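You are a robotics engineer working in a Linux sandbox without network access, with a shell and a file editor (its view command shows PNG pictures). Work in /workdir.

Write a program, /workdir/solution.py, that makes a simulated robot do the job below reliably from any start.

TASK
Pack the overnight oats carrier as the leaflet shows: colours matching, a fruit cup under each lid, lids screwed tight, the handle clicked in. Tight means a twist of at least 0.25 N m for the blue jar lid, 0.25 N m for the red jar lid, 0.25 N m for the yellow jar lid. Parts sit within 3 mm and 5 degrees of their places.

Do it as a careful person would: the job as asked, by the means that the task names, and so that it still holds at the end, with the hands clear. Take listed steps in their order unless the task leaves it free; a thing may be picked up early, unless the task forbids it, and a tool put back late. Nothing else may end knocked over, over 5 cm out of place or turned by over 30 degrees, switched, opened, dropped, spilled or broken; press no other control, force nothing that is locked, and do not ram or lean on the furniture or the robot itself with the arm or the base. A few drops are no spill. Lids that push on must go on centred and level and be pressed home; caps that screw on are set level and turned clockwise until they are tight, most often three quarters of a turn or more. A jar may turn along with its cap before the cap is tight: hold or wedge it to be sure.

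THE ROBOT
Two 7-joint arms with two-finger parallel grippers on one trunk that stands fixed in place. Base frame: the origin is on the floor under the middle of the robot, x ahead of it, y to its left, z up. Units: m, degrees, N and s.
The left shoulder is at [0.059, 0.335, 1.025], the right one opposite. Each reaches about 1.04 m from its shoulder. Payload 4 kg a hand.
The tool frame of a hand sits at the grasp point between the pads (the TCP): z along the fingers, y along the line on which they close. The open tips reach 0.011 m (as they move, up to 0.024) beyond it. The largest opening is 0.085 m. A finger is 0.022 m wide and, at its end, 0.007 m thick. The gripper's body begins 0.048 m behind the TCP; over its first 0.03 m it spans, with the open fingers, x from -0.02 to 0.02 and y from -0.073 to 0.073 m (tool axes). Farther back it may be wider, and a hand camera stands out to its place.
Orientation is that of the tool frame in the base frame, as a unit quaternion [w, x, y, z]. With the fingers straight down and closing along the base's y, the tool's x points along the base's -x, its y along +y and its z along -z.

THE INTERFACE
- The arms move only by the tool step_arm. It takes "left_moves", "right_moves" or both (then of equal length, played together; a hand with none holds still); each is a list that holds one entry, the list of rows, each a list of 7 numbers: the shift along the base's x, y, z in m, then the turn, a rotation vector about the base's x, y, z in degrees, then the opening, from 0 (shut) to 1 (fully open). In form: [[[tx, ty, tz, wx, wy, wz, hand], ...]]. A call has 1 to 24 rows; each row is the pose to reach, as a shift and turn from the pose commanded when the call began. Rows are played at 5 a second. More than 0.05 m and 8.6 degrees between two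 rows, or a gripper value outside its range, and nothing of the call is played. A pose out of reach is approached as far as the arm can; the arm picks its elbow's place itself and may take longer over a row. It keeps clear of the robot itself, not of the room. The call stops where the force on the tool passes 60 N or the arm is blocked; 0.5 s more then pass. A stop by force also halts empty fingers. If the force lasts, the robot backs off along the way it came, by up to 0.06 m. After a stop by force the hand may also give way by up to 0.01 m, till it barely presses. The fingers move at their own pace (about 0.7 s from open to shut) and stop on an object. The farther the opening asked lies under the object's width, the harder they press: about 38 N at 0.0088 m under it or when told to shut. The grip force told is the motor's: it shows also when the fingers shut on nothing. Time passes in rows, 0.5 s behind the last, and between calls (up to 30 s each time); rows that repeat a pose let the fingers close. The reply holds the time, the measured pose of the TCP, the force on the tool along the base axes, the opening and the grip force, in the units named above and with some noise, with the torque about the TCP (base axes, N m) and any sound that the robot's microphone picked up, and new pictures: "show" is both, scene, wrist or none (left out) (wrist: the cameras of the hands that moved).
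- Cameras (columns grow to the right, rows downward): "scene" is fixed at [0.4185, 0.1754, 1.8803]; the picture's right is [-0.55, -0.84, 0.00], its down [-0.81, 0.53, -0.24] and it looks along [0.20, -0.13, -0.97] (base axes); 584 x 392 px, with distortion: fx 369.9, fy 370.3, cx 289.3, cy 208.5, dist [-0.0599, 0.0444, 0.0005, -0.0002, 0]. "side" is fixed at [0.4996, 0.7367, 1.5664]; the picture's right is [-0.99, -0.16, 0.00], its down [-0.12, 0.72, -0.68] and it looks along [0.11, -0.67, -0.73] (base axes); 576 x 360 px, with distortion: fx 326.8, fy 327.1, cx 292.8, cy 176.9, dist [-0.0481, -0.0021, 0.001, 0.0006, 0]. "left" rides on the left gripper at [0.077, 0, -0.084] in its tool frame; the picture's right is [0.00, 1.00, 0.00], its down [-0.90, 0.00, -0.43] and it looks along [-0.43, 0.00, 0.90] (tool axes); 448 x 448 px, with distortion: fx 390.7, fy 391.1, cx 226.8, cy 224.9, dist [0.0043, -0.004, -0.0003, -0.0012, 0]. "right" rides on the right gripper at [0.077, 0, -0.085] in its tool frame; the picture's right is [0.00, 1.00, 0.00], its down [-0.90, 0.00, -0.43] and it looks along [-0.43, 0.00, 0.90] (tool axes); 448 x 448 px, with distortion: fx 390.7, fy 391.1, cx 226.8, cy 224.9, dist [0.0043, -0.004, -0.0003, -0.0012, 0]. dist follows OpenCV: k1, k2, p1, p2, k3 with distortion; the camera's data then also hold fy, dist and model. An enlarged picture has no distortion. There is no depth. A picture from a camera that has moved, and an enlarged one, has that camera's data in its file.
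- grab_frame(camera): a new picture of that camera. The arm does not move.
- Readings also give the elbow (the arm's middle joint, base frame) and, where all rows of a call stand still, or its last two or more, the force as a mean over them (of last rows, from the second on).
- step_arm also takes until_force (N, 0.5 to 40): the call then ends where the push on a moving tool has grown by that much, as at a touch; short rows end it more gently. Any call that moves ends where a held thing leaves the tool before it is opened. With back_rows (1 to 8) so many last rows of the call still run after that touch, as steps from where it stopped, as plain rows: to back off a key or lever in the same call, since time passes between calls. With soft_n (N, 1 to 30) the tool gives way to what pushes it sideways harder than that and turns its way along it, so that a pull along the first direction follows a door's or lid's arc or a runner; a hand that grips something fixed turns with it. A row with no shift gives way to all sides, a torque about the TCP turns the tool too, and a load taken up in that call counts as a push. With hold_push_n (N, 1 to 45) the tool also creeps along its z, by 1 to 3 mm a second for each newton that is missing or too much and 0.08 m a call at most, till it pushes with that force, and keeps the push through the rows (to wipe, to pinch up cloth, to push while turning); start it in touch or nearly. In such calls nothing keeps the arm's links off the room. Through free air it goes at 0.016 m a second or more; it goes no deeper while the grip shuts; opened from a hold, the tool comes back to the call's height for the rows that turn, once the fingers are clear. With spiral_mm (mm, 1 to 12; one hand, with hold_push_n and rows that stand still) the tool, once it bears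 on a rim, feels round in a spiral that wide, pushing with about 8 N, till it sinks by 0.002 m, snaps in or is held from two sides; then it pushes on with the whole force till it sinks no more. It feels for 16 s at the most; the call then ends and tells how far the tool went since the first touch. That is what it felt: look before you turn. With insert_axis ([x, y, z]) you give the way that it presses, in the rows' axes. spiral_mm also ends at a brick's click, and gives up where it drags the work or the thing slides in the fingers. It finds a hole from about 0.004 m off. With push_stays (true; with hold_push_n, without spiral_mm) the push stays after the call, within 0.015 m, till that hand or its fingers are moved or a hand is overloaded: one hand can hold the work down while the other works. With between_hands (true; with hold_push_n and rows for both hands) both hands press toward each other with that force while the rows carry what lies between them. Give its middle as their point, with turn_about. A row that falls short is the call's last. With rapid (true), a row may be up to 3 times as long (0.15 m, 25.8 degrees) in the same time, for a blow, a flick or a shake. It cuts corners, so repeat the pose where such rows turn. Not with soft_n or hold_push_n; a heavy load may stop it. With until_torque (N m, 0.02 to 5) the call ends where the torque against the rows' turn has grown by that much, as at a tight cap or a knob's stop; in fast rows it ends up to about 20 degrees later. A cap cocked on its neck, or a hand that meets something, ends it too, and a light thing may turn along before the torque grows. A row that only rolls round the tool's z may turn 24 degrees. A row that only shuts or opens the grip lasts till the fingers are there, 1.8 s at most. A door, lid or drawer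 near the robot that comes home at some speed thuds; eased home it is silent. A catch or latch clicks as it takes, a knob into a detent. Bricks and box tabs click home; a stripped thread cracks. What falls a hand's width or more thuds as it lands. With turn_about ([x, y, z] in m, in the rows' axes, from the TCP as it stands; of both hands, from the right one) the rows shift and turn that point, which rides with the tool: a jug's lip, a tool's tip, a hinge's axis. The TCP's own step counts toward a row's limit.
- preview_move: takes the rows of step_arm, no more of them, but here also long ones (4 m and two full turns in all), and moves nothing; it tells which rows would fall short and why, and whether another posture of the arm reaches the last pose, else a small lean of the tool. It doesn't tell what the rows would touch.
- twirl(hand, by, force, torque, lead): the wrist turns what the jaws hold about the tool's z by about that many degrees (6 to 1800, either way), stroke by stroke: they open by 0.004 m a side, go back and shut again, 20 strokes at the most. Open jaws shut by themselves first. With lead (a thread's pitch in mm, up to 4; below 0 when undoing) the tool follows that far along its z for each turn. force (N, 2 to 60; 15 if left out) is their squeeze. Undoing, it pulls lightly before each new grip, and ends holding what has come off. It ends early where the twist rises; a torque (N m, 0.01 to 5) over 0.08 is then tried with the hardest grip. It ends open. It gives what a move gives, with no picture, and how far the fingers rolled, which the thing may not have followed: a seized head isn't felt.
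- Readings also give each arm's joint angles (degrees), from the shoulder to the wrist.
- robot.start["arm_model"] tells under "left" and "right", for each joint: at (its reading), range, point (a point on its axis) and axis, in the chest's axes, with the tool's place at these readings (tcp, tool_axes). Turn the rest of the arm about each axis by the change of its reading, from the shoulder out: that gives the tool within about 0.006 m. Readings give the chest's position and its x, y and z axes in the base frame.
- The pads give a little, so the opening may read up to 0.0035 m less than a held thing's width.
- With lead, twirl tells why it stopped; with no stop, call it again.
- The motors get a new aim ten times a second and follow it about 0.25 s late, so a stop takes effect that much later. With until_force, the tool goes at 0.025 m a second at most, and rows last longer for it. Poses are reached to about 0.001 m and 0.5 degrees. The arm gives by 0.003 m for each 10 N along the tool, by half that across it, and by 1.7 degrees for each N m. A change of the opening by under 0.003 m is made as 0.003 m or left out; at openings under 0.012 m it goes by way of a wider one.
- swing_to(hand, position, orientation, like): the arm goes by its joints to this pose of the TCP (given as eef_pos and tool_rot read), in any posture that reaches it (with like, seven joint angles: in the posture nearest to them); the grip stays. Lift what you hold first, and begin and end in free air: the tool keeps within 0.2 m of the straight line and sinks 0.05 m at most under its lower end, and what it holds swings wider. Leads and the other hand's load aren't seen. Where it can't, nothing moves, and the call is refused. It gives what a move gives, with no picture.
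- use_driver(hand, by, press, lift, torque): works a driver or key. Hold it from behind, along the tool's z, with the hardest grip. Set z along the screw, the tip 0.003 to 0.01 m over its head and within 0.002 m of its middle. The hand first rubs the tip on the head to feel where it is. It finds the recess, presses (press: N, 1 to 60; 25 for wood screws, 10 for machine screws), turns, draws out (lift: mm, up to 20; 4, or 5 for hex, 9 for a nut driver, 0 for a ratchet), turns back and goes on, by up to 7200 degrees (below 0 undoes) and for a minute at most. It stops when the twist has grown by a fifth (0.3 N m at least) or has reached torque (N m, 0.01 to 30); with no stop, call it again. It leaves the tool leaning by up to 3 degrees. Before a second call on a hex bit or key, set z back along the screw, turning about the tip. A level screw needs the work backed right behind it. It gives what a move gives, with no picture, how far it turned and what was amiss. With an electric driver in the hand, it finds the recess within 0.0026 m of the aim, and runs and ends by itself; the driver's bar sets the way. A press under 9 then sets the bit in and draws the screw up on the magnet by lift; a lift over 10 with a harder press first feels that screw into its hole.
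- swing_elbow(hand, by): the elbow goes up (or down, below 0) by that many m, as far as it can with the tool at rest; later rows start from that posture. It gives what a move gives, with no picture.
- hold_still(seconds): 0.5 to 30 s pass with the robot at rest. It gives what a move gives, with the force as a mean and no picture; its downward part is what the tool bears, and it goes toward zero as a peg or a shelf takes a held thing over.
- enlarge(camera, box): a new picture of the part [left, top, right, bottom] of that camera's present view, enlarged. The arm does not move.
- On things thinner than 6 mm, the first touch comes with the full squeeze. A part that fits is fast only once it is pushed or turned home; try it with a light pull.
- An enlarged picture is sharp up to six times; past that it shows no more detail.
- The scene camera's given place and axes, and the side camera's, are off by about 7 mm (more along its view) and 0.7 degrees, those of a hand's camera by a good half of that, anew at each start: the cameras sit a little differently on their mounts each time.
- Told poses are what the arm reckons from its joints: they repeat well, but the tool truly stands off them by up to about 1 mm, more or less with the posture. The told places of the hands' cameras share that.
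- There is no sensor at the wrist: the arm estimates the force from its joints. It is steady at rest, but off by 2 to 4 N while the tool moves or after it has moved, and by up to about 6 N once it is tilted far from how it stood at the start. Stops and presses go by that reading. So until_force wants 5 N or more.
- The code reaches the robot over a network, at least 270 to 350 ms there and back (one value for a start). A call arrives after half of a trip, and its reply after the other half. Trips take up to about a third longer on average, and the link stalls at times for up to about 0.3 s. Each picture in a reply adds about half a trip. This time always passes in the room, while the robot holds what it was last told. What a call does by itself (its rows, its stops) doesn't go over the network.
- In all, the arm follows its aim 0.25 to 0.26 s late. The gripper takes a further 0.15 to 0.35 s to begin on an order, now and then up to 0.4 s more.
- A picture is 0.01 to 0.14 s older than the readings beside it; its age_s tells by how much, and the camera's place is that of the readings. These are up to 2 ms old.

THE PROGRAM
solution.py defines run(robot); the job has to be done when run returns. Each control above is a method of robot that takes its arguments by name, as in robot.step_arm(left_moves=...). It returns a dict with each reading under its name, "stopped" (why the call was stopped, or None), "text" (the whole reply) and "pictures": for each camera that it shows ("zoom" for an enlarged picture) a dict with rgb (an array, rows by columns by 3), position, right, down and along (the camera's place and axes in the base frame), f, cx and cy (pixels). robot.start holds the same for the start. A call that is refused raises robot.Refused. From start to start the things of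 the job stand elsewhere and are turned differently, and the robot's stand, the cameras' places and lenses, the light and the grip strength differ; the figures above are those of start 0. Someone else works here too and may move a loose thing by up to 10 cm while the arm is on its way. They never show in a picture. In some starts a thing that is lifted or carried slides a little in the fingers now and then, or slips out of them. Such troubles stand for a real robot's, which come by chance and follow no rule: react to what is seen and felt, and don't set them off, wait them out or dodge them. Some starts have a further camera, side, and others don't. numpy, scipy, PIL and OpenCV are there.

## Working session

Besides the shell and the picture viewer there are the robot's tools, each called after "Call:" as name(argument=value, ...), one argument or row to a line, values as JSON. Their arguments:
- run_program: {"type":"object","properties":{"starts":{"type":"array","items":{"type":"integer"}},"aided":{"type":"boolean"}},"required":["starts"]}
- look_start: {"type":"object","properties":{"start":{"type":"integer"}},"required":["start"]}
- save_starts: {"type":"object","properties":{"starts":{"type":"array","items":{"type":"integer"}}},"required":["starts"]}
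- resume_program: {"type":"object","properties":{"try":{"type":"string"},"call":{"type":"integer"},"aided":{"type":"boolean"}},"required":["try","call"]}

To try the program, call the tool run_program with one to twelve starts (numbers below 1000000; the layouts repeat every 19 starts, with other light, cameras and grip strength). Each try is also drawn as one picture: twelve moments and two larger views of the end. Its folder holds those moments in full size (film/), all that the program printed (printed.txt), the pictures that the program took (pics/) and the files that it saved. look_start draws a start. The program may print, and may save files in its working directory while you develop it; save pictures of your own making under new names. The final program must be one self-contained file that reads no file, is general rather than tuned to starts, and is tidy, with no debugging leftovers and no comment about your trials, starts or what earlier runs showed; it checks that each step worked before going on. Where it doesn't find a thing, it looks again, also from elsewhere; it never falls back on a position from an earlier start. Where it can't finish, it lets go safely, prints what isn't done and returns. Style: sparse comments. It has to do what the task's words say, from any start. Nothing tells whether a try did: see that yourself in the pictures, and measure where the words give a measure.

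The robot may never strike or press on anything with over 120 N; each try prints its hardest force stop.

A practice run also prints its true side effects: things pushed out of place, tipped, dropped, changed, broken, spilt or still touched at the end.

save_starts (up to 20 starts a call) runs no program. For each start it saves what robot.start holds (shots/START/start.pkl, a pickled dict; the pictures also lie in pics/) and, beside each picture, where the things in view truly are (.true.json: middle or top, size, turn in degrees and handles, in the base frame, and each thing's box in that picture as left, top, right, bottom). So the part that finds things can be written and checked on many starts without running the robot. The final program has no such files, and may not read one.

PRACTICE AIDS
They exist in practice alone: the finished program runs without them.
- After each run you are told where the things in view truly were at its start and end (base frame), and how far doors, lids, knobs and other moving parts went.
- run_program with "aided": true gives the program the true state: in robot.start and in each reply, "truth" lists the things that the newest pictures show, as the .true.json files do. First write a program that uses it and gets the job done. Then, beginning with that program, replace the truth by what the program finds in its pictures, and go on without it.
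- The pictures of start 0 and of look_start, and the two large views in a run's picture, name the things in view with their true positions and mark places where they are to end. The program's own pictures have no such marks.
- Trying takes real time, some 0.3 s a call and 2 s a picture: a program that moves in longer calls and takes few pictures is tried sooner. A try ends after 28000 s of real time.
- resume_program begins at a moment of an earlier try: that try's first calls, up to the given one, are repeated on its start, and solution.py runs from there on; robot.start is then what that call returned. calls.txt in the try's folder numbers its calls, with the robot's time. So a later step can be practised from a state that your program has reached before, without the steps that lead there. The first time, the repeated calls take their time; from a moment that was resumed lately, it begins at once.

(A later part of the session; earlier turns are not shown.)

View /workdir/runs/001_start0/pics/001_zoom.png

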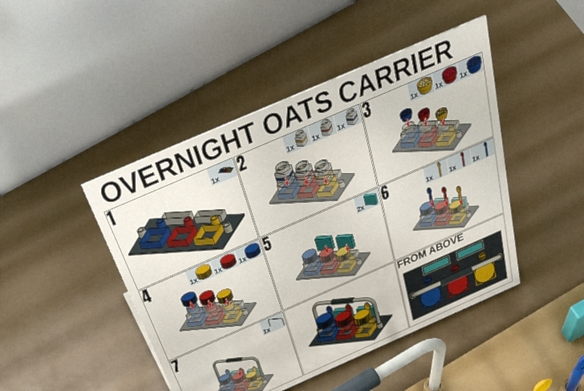

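View /workdir/runs/001_start0/pics/005_zoom.png

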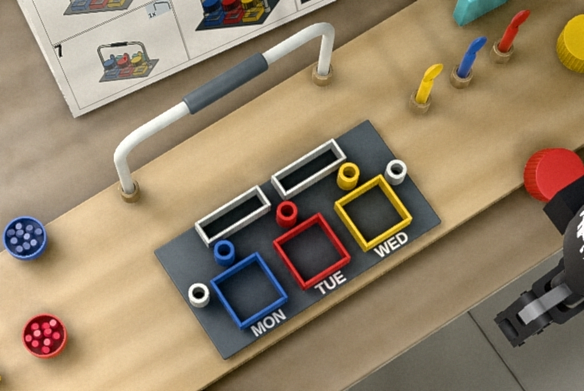

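View /workdir/runs/001_start0/film.png

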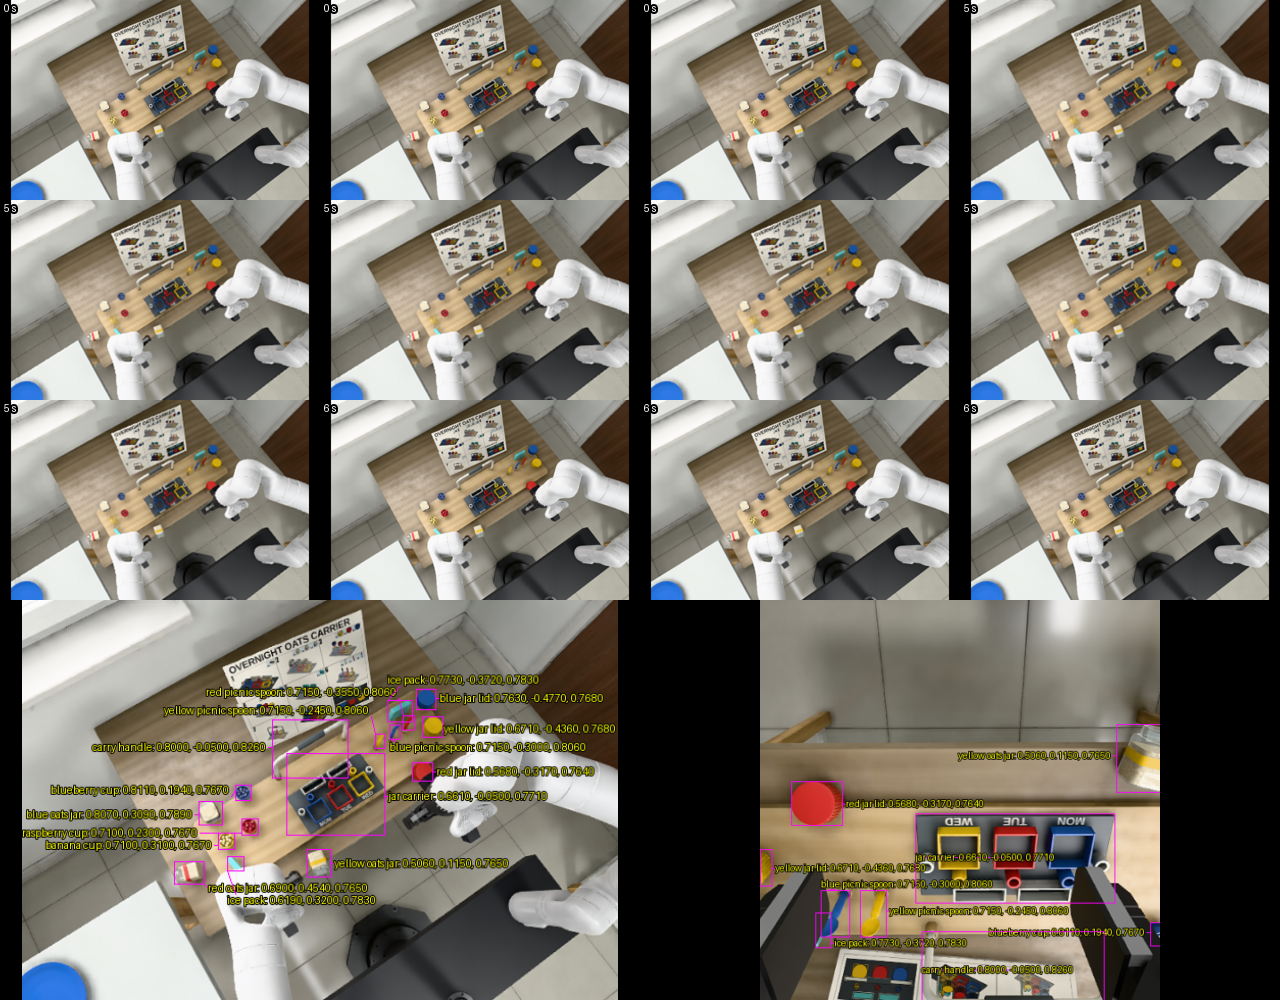

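```bash
cd /workdir; mkdir -p v; cat > mont.py <<'E'
import sys
from PIL import Image, ImageDraw
def mont(files,out,cols=3,scale=1.0,labels=None):
    ims=[Image.open(f).convert('RGB') if isinstance(f,str) else Image.fromarray(f) for f in files]
    ims=[i.resize((int(i.width*scale),int(i.height*scale)),Image.LANCZOS) for i in ims]
    w=max(i.width for i in ims);h=max(i.height for i in ims)
    rows=(len(ims)+cols-1)//cols
    M=Image.new('RGB',(w*cols,h*rows))
    d=ImageDraw.Draw(M)
    for k,i in enumerate(ims):
        M.paste(i,((k%cols)*w,(k//cols)*h))
        l=labels[k] if labels else (files[k][-28:] if isinstance(files[k],str) else str(k))
        d.text(((k%cols)*w+2,(k//cols)*h+2),l,fill=(255,0,255))
    M.save(out)
if __name__=='__main__':
    mont(sys.argv[4:],sys.argv[1],int(sys.argv[2]),float(sys.argv[3]))
E
python3 mont.py v/a.png 3 1 runs/001_start0/pics/{002,003,004,006,007,008,009,010,012}_zoom.png
python3 mont.py v/b.png 3 1 shots/{1,2,3,4,5,6,7,8,9}/pics/000_scene.png
python3 mont.py v/c.png 3 1 shots/{10,11,12,13,14,15,16,17,18}/pics/000_scene.png
python3 - <<'E'
import json,glob
for s in range(19):
    T={}
    for f in sorted(glob.glob(f'shots/{s}/pics/*.true.json')):
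        for t in json.load(open(f))['things']:
            T[(t['name'],tuple(t['centre']))]=t
    print('---',s,len(T))
    print('; '.join(f"{k[0].replace(' oats','').replace(' picnic','').replace(' jar lid',' lid')} {t['centre'][0]:.3f},{t['centre'][1]:.3f},{t['centre'][2]:.3f} y{t['yaw']:.0f}"+(f" T{t['tilt']}" if t['tilt'] else '') for k,t in sorted(T.items())))
E
```

```text
--- 0 16
banana cup 0.710,0.310,0.767 y-90; blue lid 0.763,-0.477,0.768 y-92; blue jar 0.807,0.309,0.789 y173; blue spoon 0.715,-0.300,0.806 y-90; blueberry cup 0.811,0.194,0.767 y-117; carry handle 0.800,-0.050,0.826 y-90; ice pack 0.619,0.320,0.783 y10; ice pack 0.773,-0.372,0.783 y-93; jar carrier 0.661,-0.050,0.771 y-90; raspberry cup 0.710,0.230,0.767 y-90; red lid 0.568,-0.317,0.764 y73 T23; red jar 0.690,0.454,0.765 y-105 T89; red spoon 0.715,-0.355,0.806 y-90; yellow lid 0.671,-0.436,0.768 y120; yellow jar 0.506,0.115,0.765 y-170 T90; yellow spoon 0.715,-0.245,0.806 y-90
--- 1 16
banana cup 0.710,0.310,0.767 y-90; blue lid 0.588,-0.442,0.768 y-54; blue jar 0.625,0.240,0.789 y-90; blue spoon 0.715,-0.300,0.806 y-90; blueberry cup 0.778,0.207,0.767 y-20; carry handle 0.800,-0.050,0.826 y-90; ice pack 0.639,0.144,0.783 y116; ice pack 0.756,-0.416,0.783 y77; jar carrier 0.661,-0.050,0.771 y-90; raspberry cup 0.710,0.230,0.767 y-90; red lid 0.812,-0.296,0.768 y-160; red jar 0.608,0.449,0.765 y7 T89; red spoon 0.715,-0.355,0.806 y-90; yellow lid 0.601,-0.343,0.768 y-28; yellow jar 0.723,0.447,0.765 y4 T89; yellow spoon 0.715,-0.245,0.806 y-90
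--- 2 15
banana cup 0.710,0.360,0.767 y-90; blue lid 0.609,-0.409,0.768 y135; blue jar 0.513,0.285,0.765 y-175 T89; blue spoon 0.715,-0.250,0.806 y-90; blueberry cup 0.807,0.174,0.767 y-69; carry handle 0.800,0.000,0.826 y-90; ice pack 0.696,0.481,0.749 y-178 T90; ice pack 0.775,-0.267,0.783 y177; raspberry cup 0.710,0.280,0.767 y-90; red lid 0.751,-0.376,0.768 y120; red jar 0.621,0.400,0.789 y119; red spoon 0.715,-0.305,0.806 y-90; yellow lid 0.625,-0.290,0.768 y-90; yellow jar 0.638,0.200,0.789 y159; yellow spoon 0.715,-0.195,0.806 y-90
--- 3 16
banana cup 0.722,0.469,0.767 y-63; blue lid 0.606,-0.298,0.768 y-111; blue jar 0.625,0.390,0.789 y-90; blue spoon 0.715,-0.150,0.806 y-90; blueberry cup 0.812,0.464,0.767 y-88; carry handle 0.800,0.100,0.826 y-90; ice pack 0.759,-0.380,0.749 y14 T90; ice pack 0.786,0.284,0.783 y118; jar carrier 0.661,0.100,0.771 y-90; raspberry cup 0.710,0.380,0.767 y-90; red lid 0.635,-0.143,0.768 y-25; red jar 0.586,0.505,0.789 y118; red spoon 0.715,-0.205,0.806 y-90; yellow lid 0.807,-0.161,0.768 y46; yellow jar 0.641,0.316,0.789 y-69; yellow spoon 0.715,-0.095,0.806 y-90
--- 4 16
banana cup 0.735,0.423,0.767 y-162; blue lid 0.786,-0.338,0.768 y-180; blue jar 0.612,0.326,0.789 y84; blue spoon 0.715,-0.200,0.806 y-90; blueberry cup 0.740,0.255,0.767 y39; carry handle 0.800,0.050,0.826 y-90; ice pack 0.637,-0.373,0.783 y174; ice pack 0.816,0.299,0.783 y123; jar carrier 0.661,0.050,0.771 y-90; raspberry cup 0.710,0.330,0.767 y-90; red lid 0.608,-0.218,0.768 y175; red jar 0.523,0.507,0.765 y-112 T89; red spoon 0.715,-0.255,0.806 y-90; yellow lid 0.833,-0.210,0.764 y56 T22; yellow jar 0.593,0.238,0.789 y30; yellow spoon 0.715,-0.145,0.806 y-90
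--- 5 16
banana cup 0.663,0.341,0.767 y74; blue lid 0.572,-0.380,0.766 y3 T27; blue jar 0.523,0.189,0.765 y-69 T89; blue spoon 0.715,-0.300,0.806 y-90; blueberry cup 0.777,0.132,0.767 y-58; carry handle 0.800,-0.050,0.826 y-90; ice pack 0.765,0.283,0.783 y-103; ice pack 0.773,-0.243,0.783 y176; jar carrier 0.661,-0.050,0.771 y-90; raspberry cup 0.702,0.241,0.767 y-141; red lid 0.596,-0.287,0.768 y-139; red jar 0.509,0.314,0.765 y16 T90; red spoon 0.715,-0.355,0.806 y-90; yellow lid 0.766,-0.423,0.768 y3; yellow jar 0.671,0.151,0.789 y124; yellow spoon 0.715,-0.245,0.806 y-90
--- 6 16
banana cup 0.709,0.388,0.767 y147; blue lid 0.582,-0.285,0.768 y150; blue jar 0.778,0.201,0.789 y-170; blue spoon 0.715,-0.250,0.806 y-90; blueberry cup 0.818,0.293,0.767 y-99; carry handle 0.800,0.000,0.826 y-90; ice pack 0.599,0.285,0.783 y105; ice pack 0.684,-0.423,0.783 y6; jar carrier 0.661,0.000,0.771 y-90; raspberry cup 0.720,0.291,0.767 y-2; red lid 0.625,-0.200,0.768 y-90; red jar 0.612,0.400,0.789 y-117; red spoon 0.715,-0.305,0.806 y-90; yellow lid 0.810,-0.199,0.768 y-24; yellow jar 0.675,0.208,0.789 y-122; yellow spoon 0.715,-0.195,0.806 y-90
--- 7 16
banana cup 0.695,0.453,0.767 y-152; blue lid 0.794,-0.273,0.768 y152; blue jar 0.625,0.390,0.789 y-90; blue spoon 0.715,-0.150,0.806 y-90; blueberry cup 0.787,0.403,0.767 y152; carry handle 0.800,0.100,0.826 y-90; ice pack 0.653,-0.270,0.783 y27; ice pack 0.800,0.495,0.783 y93; jar carrier 0.661,0.100,0.771 y-90; raspberry cup 0.710,0.380,0.767 y-90; red lid 0.569,-0.092,0.765 y78 T24; red jar 0.583,0.508,0.789 y162; red spoon 0.715,-0.205,0.806 y-90; yellow lid 0.625,-0.190,0.768 y-90; yellow jar 0.631,0.294,0.789 y-151; yellow spoon 0.715,-0.095,0.806 y-90
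--- 8 16
banana cup 0.698,0.487,0.767 y-96; blue lid 0.592,-0.268,0.768 y-35; blue jar 0.625,0.390,0.789 y-90; blue spoon 0.715,-0.150,0.806 y-90; blueberry cup 0.819,0.285,0.767 y60; carry handle 0.800,0.100,0.826 y-90; ice pack 0.743,-0.328,0.783 y-39; ice pack 0.808,0.585,0.749 y-26 T90; jar carrier 0.661,0.100,0.771 y-90; raspberry cup 0.710,0.380,0.767 y-90; red lid 0.563,-0.174,0.763 y78 T20; red jar 0.588,0.462,0.789 y178; red spoon 0.715,-0.205,0.806 y-90; yellow lid 0.780,-0.167,0.768 y-23; yellow jar 0.510,0.282,0.765 y97 T90; yellow spoon 0.715,-0.095,0.806 y-90
--- 9 16
banana cup 0.710,0.310,0.767 y-90; blue lid 0.583,-0.455,0.768 y-54; blue jar 0.784,0.437,0.765 y-28 T89; blue spoon 0.715,-0.300,0.806 y-90; blueberry cup 0.807,0.133,0.767 y131; carry handle 0.800,-0.050,0.826 y-90; ice pack 0.652,-0.445,0.783 y92; ice pack 0.757,0.244,0.783 y-177; jar carrier 0.661,-0.050,0.771 y-90; raspberry cup 0.665,0.220,0.767 y-138; red lid 0.641,-0.365,0.768 y-83; red jar 0.518,0.287,0.765 y-5 T89; red spoon 0.715,-0.355,0.806 y-90; yellow lid 0.788,-0.334,0.768 y-51; yellow jar 0.510,0.149,0.765 y-90 T90; yellow spoon 0.715,-0.245,0.806 y-90
--- 10 16
banana cup 0.710,0.460,0.767 y-90; blue lid 0.606,-0.343,0.764 y166 T23; blue jar 0.585,0.591,0.765 y93 T89; blue spoon 0.715,-0.150,0.806 y-90; blueberry cup 0.626,0.289,0.767 y146; carry handle 0.800,0.100,0.826 y-90; ice pack 0.585,-0.101,0.783 y170; ice pack 0.650,0.376,0.783 y81; jar carrier 0.661,0.100,0.771 y-90; raspberry cup 0.710,0.380,0.767 y-90; red lid 0.787,-0.244,0.768 y91; red jar 0.702,0.548,0.784 y-45 T27; red spoon 0.715,-0.205,0.806 y-90; yellow lid 0.772,-0.149,0.768 y-13; yellow jar 0.516,0.401,0.765 y-99 T89; yellow spoon 0.715,-0.095,0.806 y-90
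--- 11 16
banana cup 0.710,0.410,0.767 y-90; blue lid 0.644,-0.351,0.768 y-155; blue jar 0.622,0.382,0.789 y-127; blue spoon 0.715,-0.200,0.806 y-90; blueberry cup 0.701,0.471,0.767 y85; carry handle 0.800,0.050,0.826 y-90; ice pack 0.797,-0.138,0.783 y126; ice pack 0.814,0.440,0.783 y-12; jar carrier 0.661,0.050,0.771 y-90; raspberry cup 0.710,0.330,0.767 y-90; red lid 0.587,-0.215,0.768 y71; red jar 0.625,0.471,0.789 y-140; red spoon 0.715,-0.255,0.806 y-90; yellow lid 0.733,-0.323,0.768 y174; yellow jar 0.540,0.181,0.765 y-163 T89; yellow spoon 0.715,-0.145,0.806 y-90
--- 12 16
banana cup 0.710,0.360,0.767 y-90; blue lid 0.584,-0.344,0.768 y6; blue jar 0.815,0.382,0.789 y-148; blue spoon 0.715,-0.250,0.806 y-90; blueberry cup 0.698,0.214,0.767 y-70; carry handle 0.800,0.000,0.826 y-90; ice pack 0.658,-0.399,0.783 y-130; ice pack 0.814,0.229,0.783 y-32; jar carrier 0.661,0.000,0.771 y-90; raspberry cup 0.694,0.294,0.767 y-2; red lid 0.608,-0.206,0.768 y131; red jar 0.637,0.412,0.789 y-125; red spoon 0.715,-0.305,0.806 y-90; yellow lid 0.773,-0.317,0.768 y92; yellow jar 0.625,0.200,0.789 y-90; yellow spoon 0.715,-0.195,0.806 y-90
--- 13 16
banana cup 0.713,0.400,0.767 y73; blue lid 0.775,-0.326,0.768 y0; blue jar 0.632,0.379,0.789 y-7; blue spoon 0.715,-0.200,0.806 y-90; blueberry cup 0.801,0.233,0.767 y-54; carry handle 0.800,0.050,0.826 y-90; ice pack 0.699,-0.397,0.769 y-177; ice pack 0.813,0.412,0.783 y-54; jar carrier 0.661,0.050,0.771 y-90; raspberry cup 0.727,0.322,0.767 y-160; red lid 0.627,-0.216,0.768 y-120; red jar 0.609,0.460,0.789 y-85; red spoon 0.715,-0.255,0.806 y-90; yellow lid 0.784,-0.221,0.768 y4; yellow jar 0.642,0.239,0.789 y-20; yellow spoon 0.715,-0.145,0.806 y-90
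--- 14 16
banana cup 0.710,0.310,0.767 y-90; blue lid 0.811,-0.436,0.768 y141; blue jar 0.643,0.237,0.789 y-92; blue spoon 0.715,-0.300,0.806 y-90; blueberry cup 0.731,0.134,0.767 y-135; carry handle 0.800,-0.050,0.826 y-90; ice pack 0.762,-0.343,0.783 y93; ice pack 0.868,0.270,0.749 y133 T90; jar carrier 0.661,-0.050,0.771 y-90; raspberry cup 0.710,0.230,0.767 y-90; red lid 0.562,-0.340,0.763 y-131 T19; red jar 0.509,0.383,0.765 y172 T90; red spoon 0.715,-0.355,0.806 y-90; yellow lid 0.834,-0.288,0.764 y-169 T22; yellow jar 0.620,0.161,0.789 y-2; yellow spoon 0.715,-0.245,0.806 y-90
--- 15 16
banana cup 0.707,0.446,0.767 y-174; blue lid 0.812,-0.199,0.768 y48; blue jar 0.625,0.340,0.789 y-90; blue spoon 0.715,-0.200,0.806 y-90; blueberry cup 0.835,0.286,0.760 y152 T32; carry handle 0.800,0.050,0.826 y-90; ice pack 0.774,-0.326,0.783 y59; ice pack 0.809,0.414,0.783 y-93; jar carrier 0.661,0.050,0.771 y-90; raspberry cup 0.710,0.330,0.767 y-90; red lid 0.614,-0.361,0.768 y-56; red jar 0.545,0.528,0.765 y70 T89; red spoon 0.715,-0.255,0.806 y-90; yellow lid 0.602,-0.240,0.768 y76; yellow jar 0.599,0.251,0.789 y43; yellow spoon 0.715,-0.145,0.806 y-90
--- 16 16
banana cup 0.710,0.410,0.767 y-90; blue lid 0.631,-0.233,0.768 y-48; blue jar 0.508,0.305,0.765 y95 T90; blue spoon 0.715,-0.200,0.806 y-90; blueberry cup 0.771,0.242,0.767 y-50; carry handle 0.800,0.050,0.826 y-90; ice pack 0.595,-0.397,0.779 y103 T20; ice pack 0.652,0.330,0.783 y-104; jar carrier 0.661,0.050,0.771 y-90; raspberry cup 0.710,0.330,0.767 y-90; red lid 0.778,-0.291,0.768 y-109; red jar 0.782,0.340,0.789 y130; red spoon 0.715,-0.255,0.806 y-90; yellow lid 0.625,-0.149,0.768 y88; yellow jar 0.666,0.251,0.789 y1; yellow spoon 0.715,-0.145,0.806 y-90
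--- 17 16
banana cup 0.710,0.360,0.767 y-90; blue lid 0.610,-0.447,0.763 y-169 T20; blue jar 0.707,0.490,0.765 y114 T89; blue spoon 0.715,-0.250,0.806 y-90; blueberry cup 0.746,0.190,0.767 y8; carry handle 0.800,0.000,0.826 y-90; ice pack 0.732,-0.364,0.783 y135; ice pack 0.809,0.318,0.783 y-105; jar carrier 0.661,0.000,0.771 y-90; raspberry cup 0.710,0.280,0.767 y-90; red lid 0.781,-0.257,0.768 y134; red jar 0.603,0.297,0.789 y-41; red spoon 0.715,-0.305,0.806 y-90; yellow lid 0.594,-0.280,0.768 y60; yellow jar 0.630,0.191,0.789 y-80; yellow spoon 0.715,-0.195,0.806 y-90
--- 18 16
banana cup 0.739,0.484,0.767 y-57; blue lid 0.599,-0.295,0.768 y30; blue jar 0.637,0.394,0.789 y-93; blue spoon 0.715,-0.150,0.806 y-90; blueberry cup 0.736,0.295,0.767 y-39; carry handle 0.800,0.100,0.826 y-90; ice pack 0.594,0.470,0.783 y-176; ice pack 0.620,-0.173,0.783 y-61; jar carrier 0.661,0.100,0.771 y-90; raspberry cup 0.710,0.380,0.767 y-90; red lid 0.785,-0.122,0.768 y-151; red jar 0.614,0.522,0.789 y0; red spoon 0.715,-0.205,0.806 y-90; yellow lid 0.771,-0.289,0.768 y81; yellow jar 0.625,0.300,0.789 y-90; yellow spoon 0.715,-0.095,0.806 y-90
```

View /workdir/v/a.png

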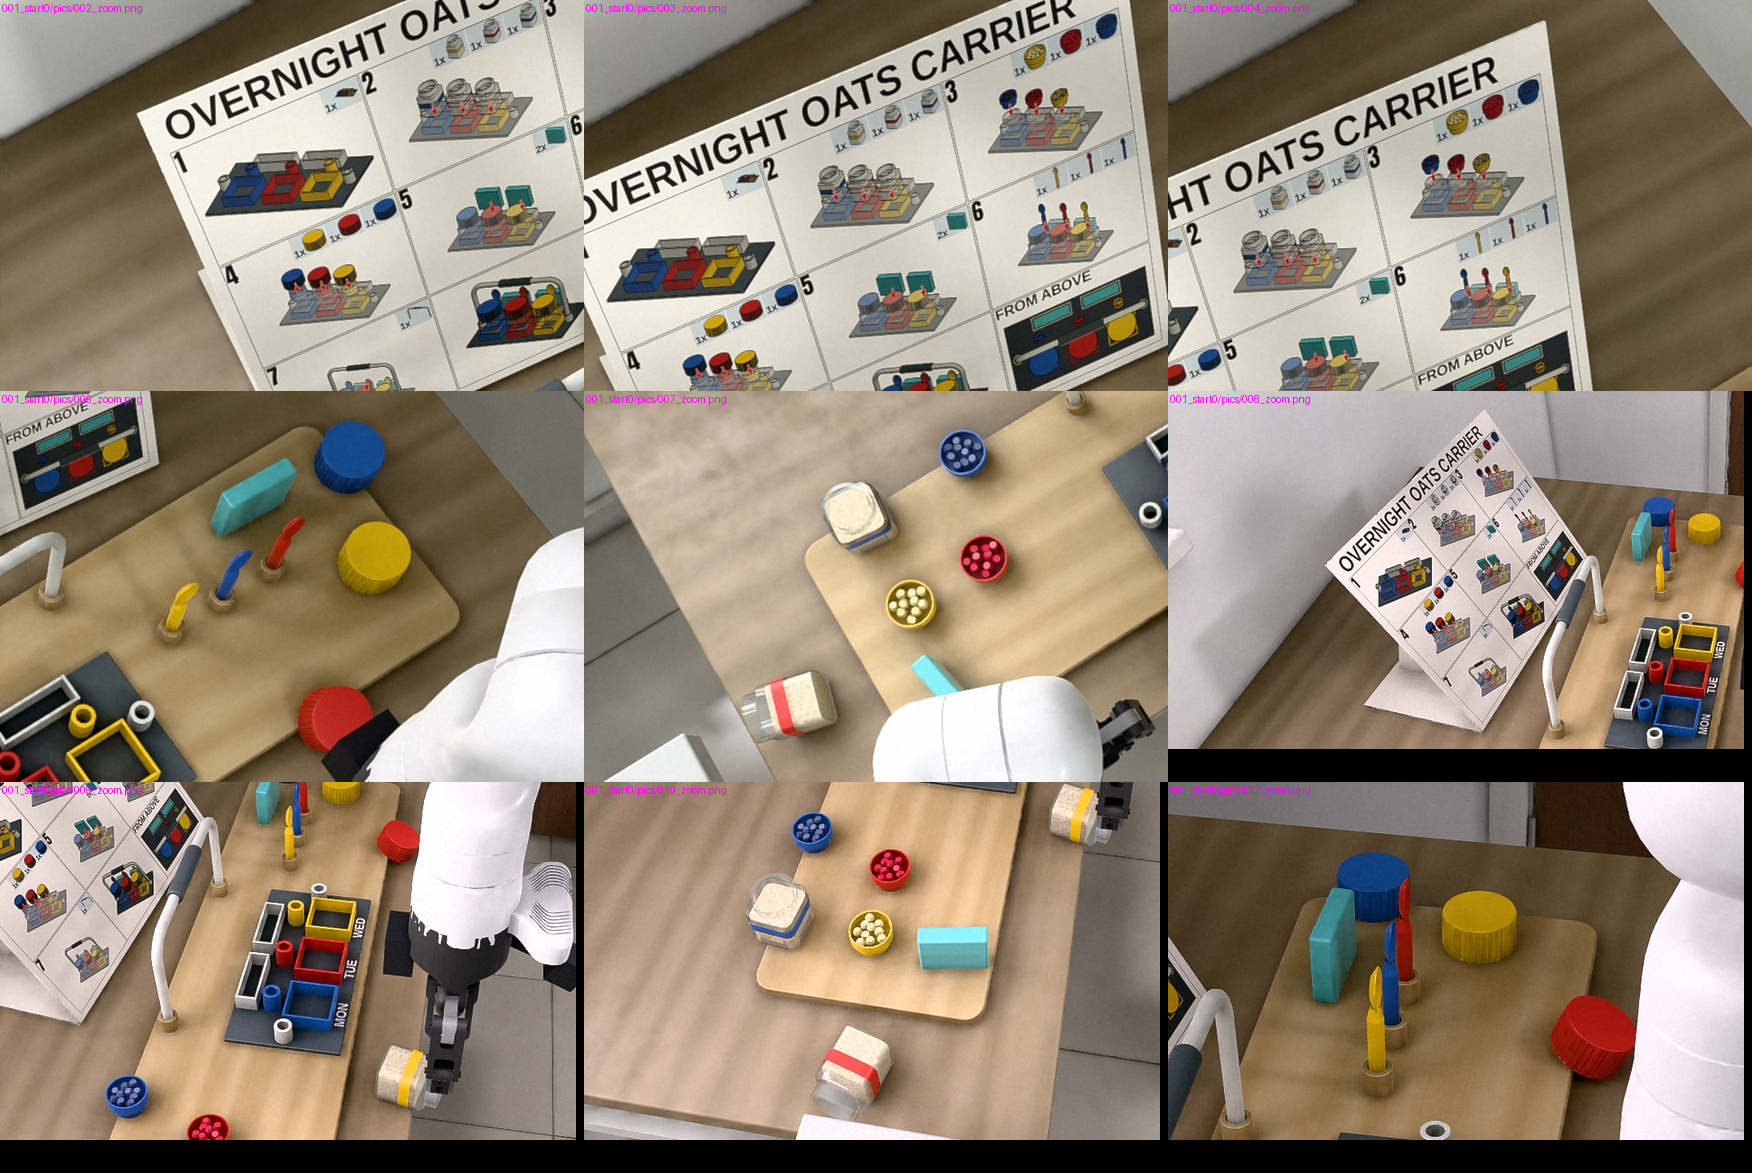

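View /workdir/v/b.png

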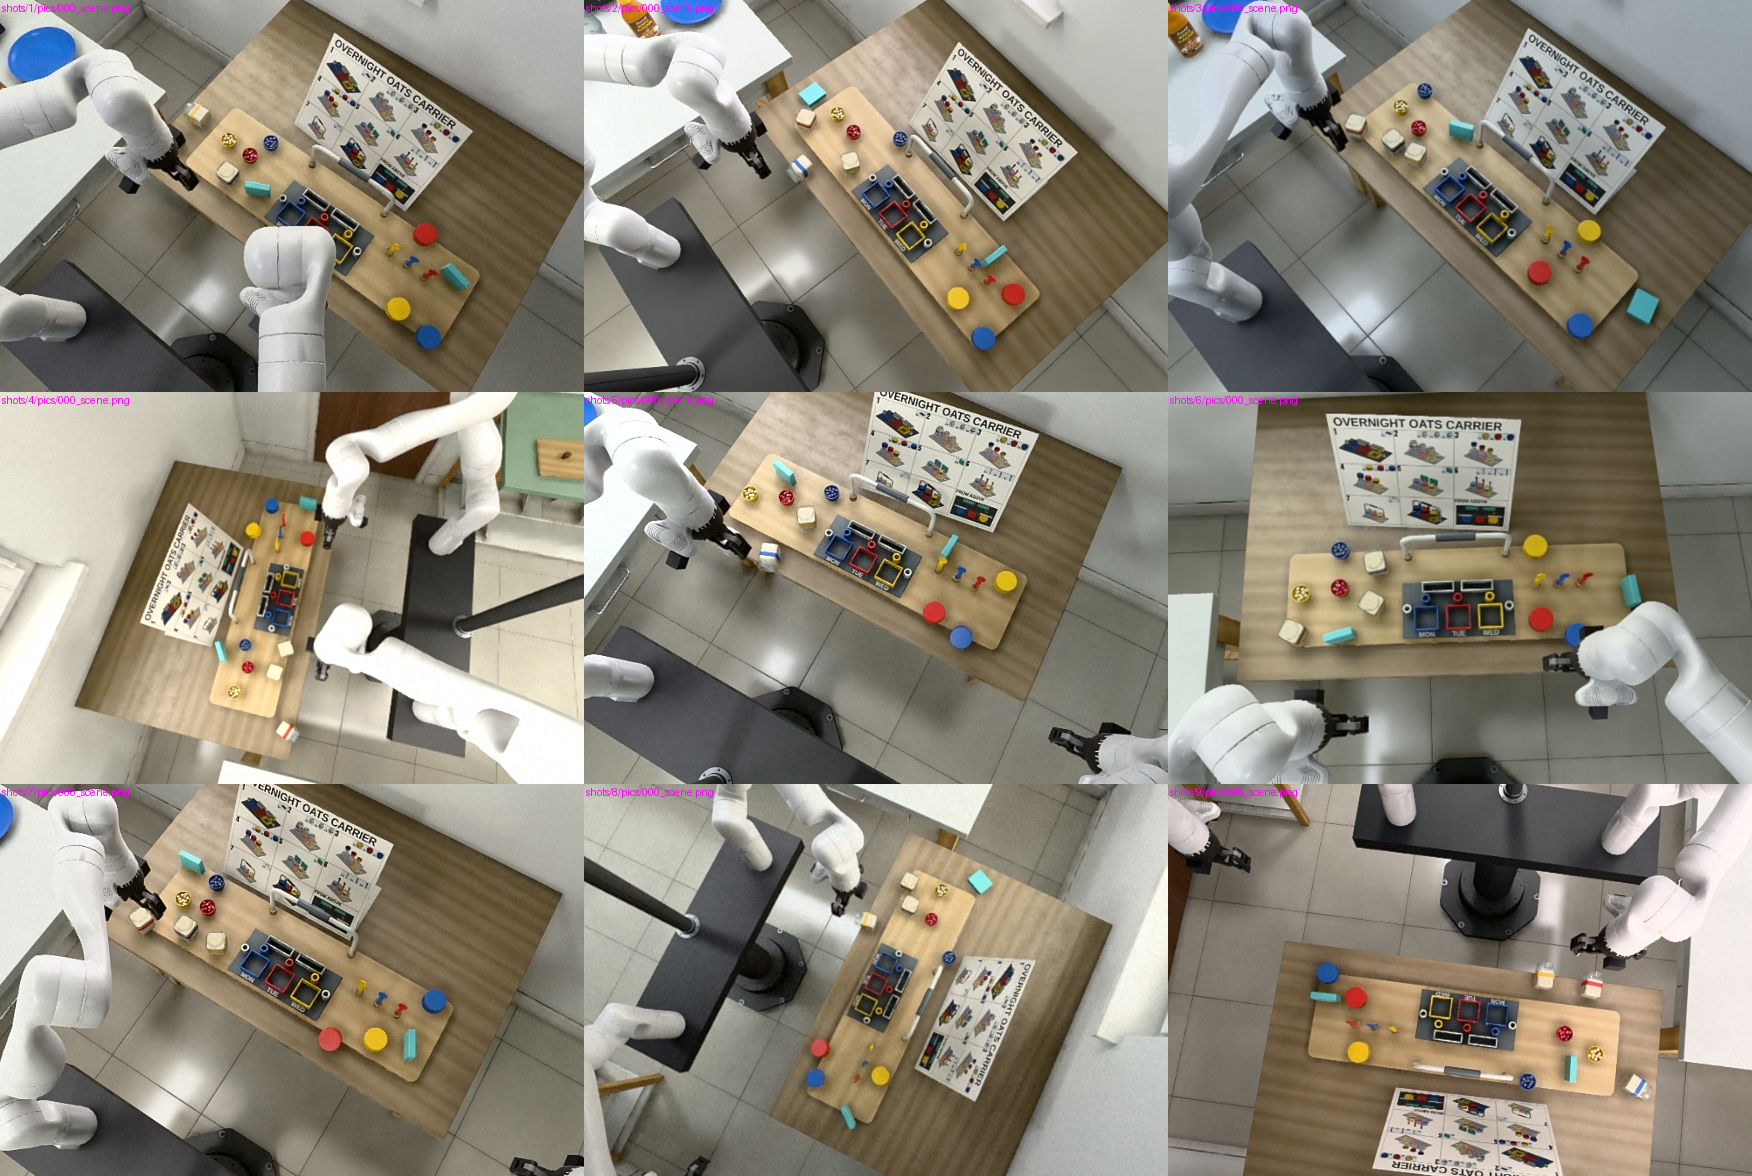

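View /workdir/v/c.png

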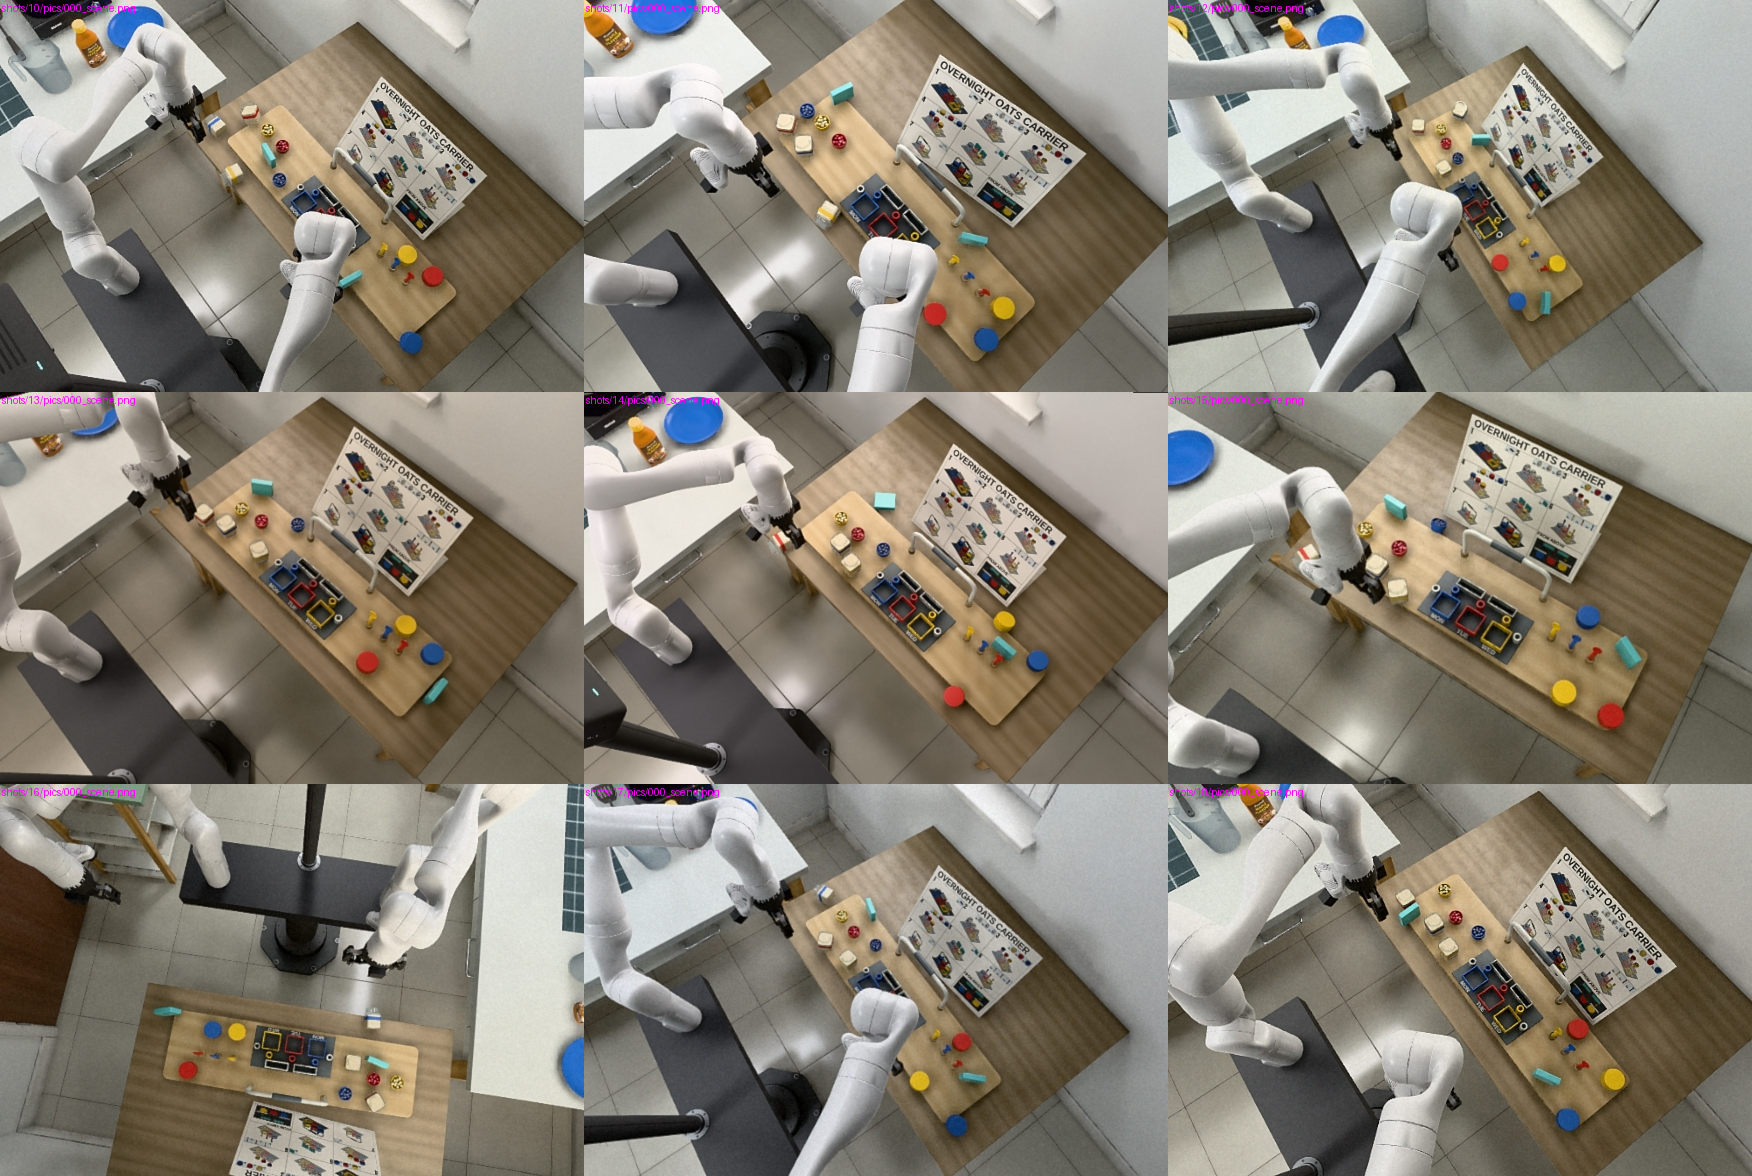

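Call:
save_starts(
  starts=[19,20,21,22,23,24,25,26,27,28,29,30,31,32,33,34,35,36,37,38],
)

```text
shots/19: start.pkl, pics/000_scene.true.json, pics/000_right.true.json, pics/000_left.true.json, pics/000_side.true.json
shots/20: start.pkl, pics/000_scene.true.json, pics/000_right.true.json, pics/000_left.true.json, pics/000_side.true.json
shots/21: start.pkl, pics/000_scene.true.json, pics/000_right.true.json, pics/000_left.true.json, pics/000_side.true.json
shots/22: start.pkl, pics/000_scene.true.json, pics/000_right.true.json, pics/000_left.true.json, pics/000_side.true.json
shots/23: start.pkl, pics/000_scene.true.json, pics/000_right.true.json, pics/000_left.true.json, pics/000_side.true.json
shots/24: start.pkl, pics/000_scene.true.json, pics/000_right.true.json, pics/000_left.true.json, pics/000_side.true.json
shots/25: start.pkl, pics/000_scene.true.json, pics/000_right.true.json, pics/000_left.true.json, pics/000_side.true.json
shots/26: start.pkl, pics/000_scene.true.json, pics/000_right.true.json, pics/000_left.true.json, pics/000_side.true.json
shots/27: start.pkl, pics/000_scene.true.json, pics/000_right.true.json, pics/000_left.true.json, pics/000_side.true.json
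shots/28: start.pkl, pics/000_scene.true.json, pics/000_right.true.json, pics/000_left.true.json, pics/000_side.true.json
shots/29: start.pkl, pics/000_scene.true.json, pics/000_right.true.json, pics/000_left.true.json, pics/000_side.true.json
shots/30: start.pkl, pics/000_scene.true.json, pics/000_right.true.json, pics/000_left.true.json, pics/000_side.true.json
shots/31: start.pkl, pics/000_scene.true.json, pics/000_right.true.json, pics/000_left.true.json, pics/000_side.true.json
shots/32: start.pkl, pics/000_scene.true.json, pics/000_right.true.json, pics/000_left.true.json, pics/000_side.true.json
shots/33: start.pkl, pics/000_scene.true.json, pics/000_right.true.json, pics/000_left.true.json, pics/000_side.true.json
shots/34: start.pkl, pics/000_scene.true.json, pics/000_right.true.json, pics/000_left.true.json, pics/000_side.true.json
shots/35: start.pkl, pics/000_scene.true.json, pics/000_right.true.json, pics/000_left.true.json, pics/000_side.true.json
shots/36: start.pkl, pics/000_scene.true.json, pics/000_right.true.json, pics/000_left.true.json, pics/000_side.true.json
shots/37: start.pkl, pics/000_scene.true.json, pics/000_right.true.json, pics/000_left.true.json, pics/000_side.true.json
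shots/38: start.pkl, pics/000_scene.true.json, pics/000_right.true.json, pics/000_left.true.json, pics/000_side.true.json
```

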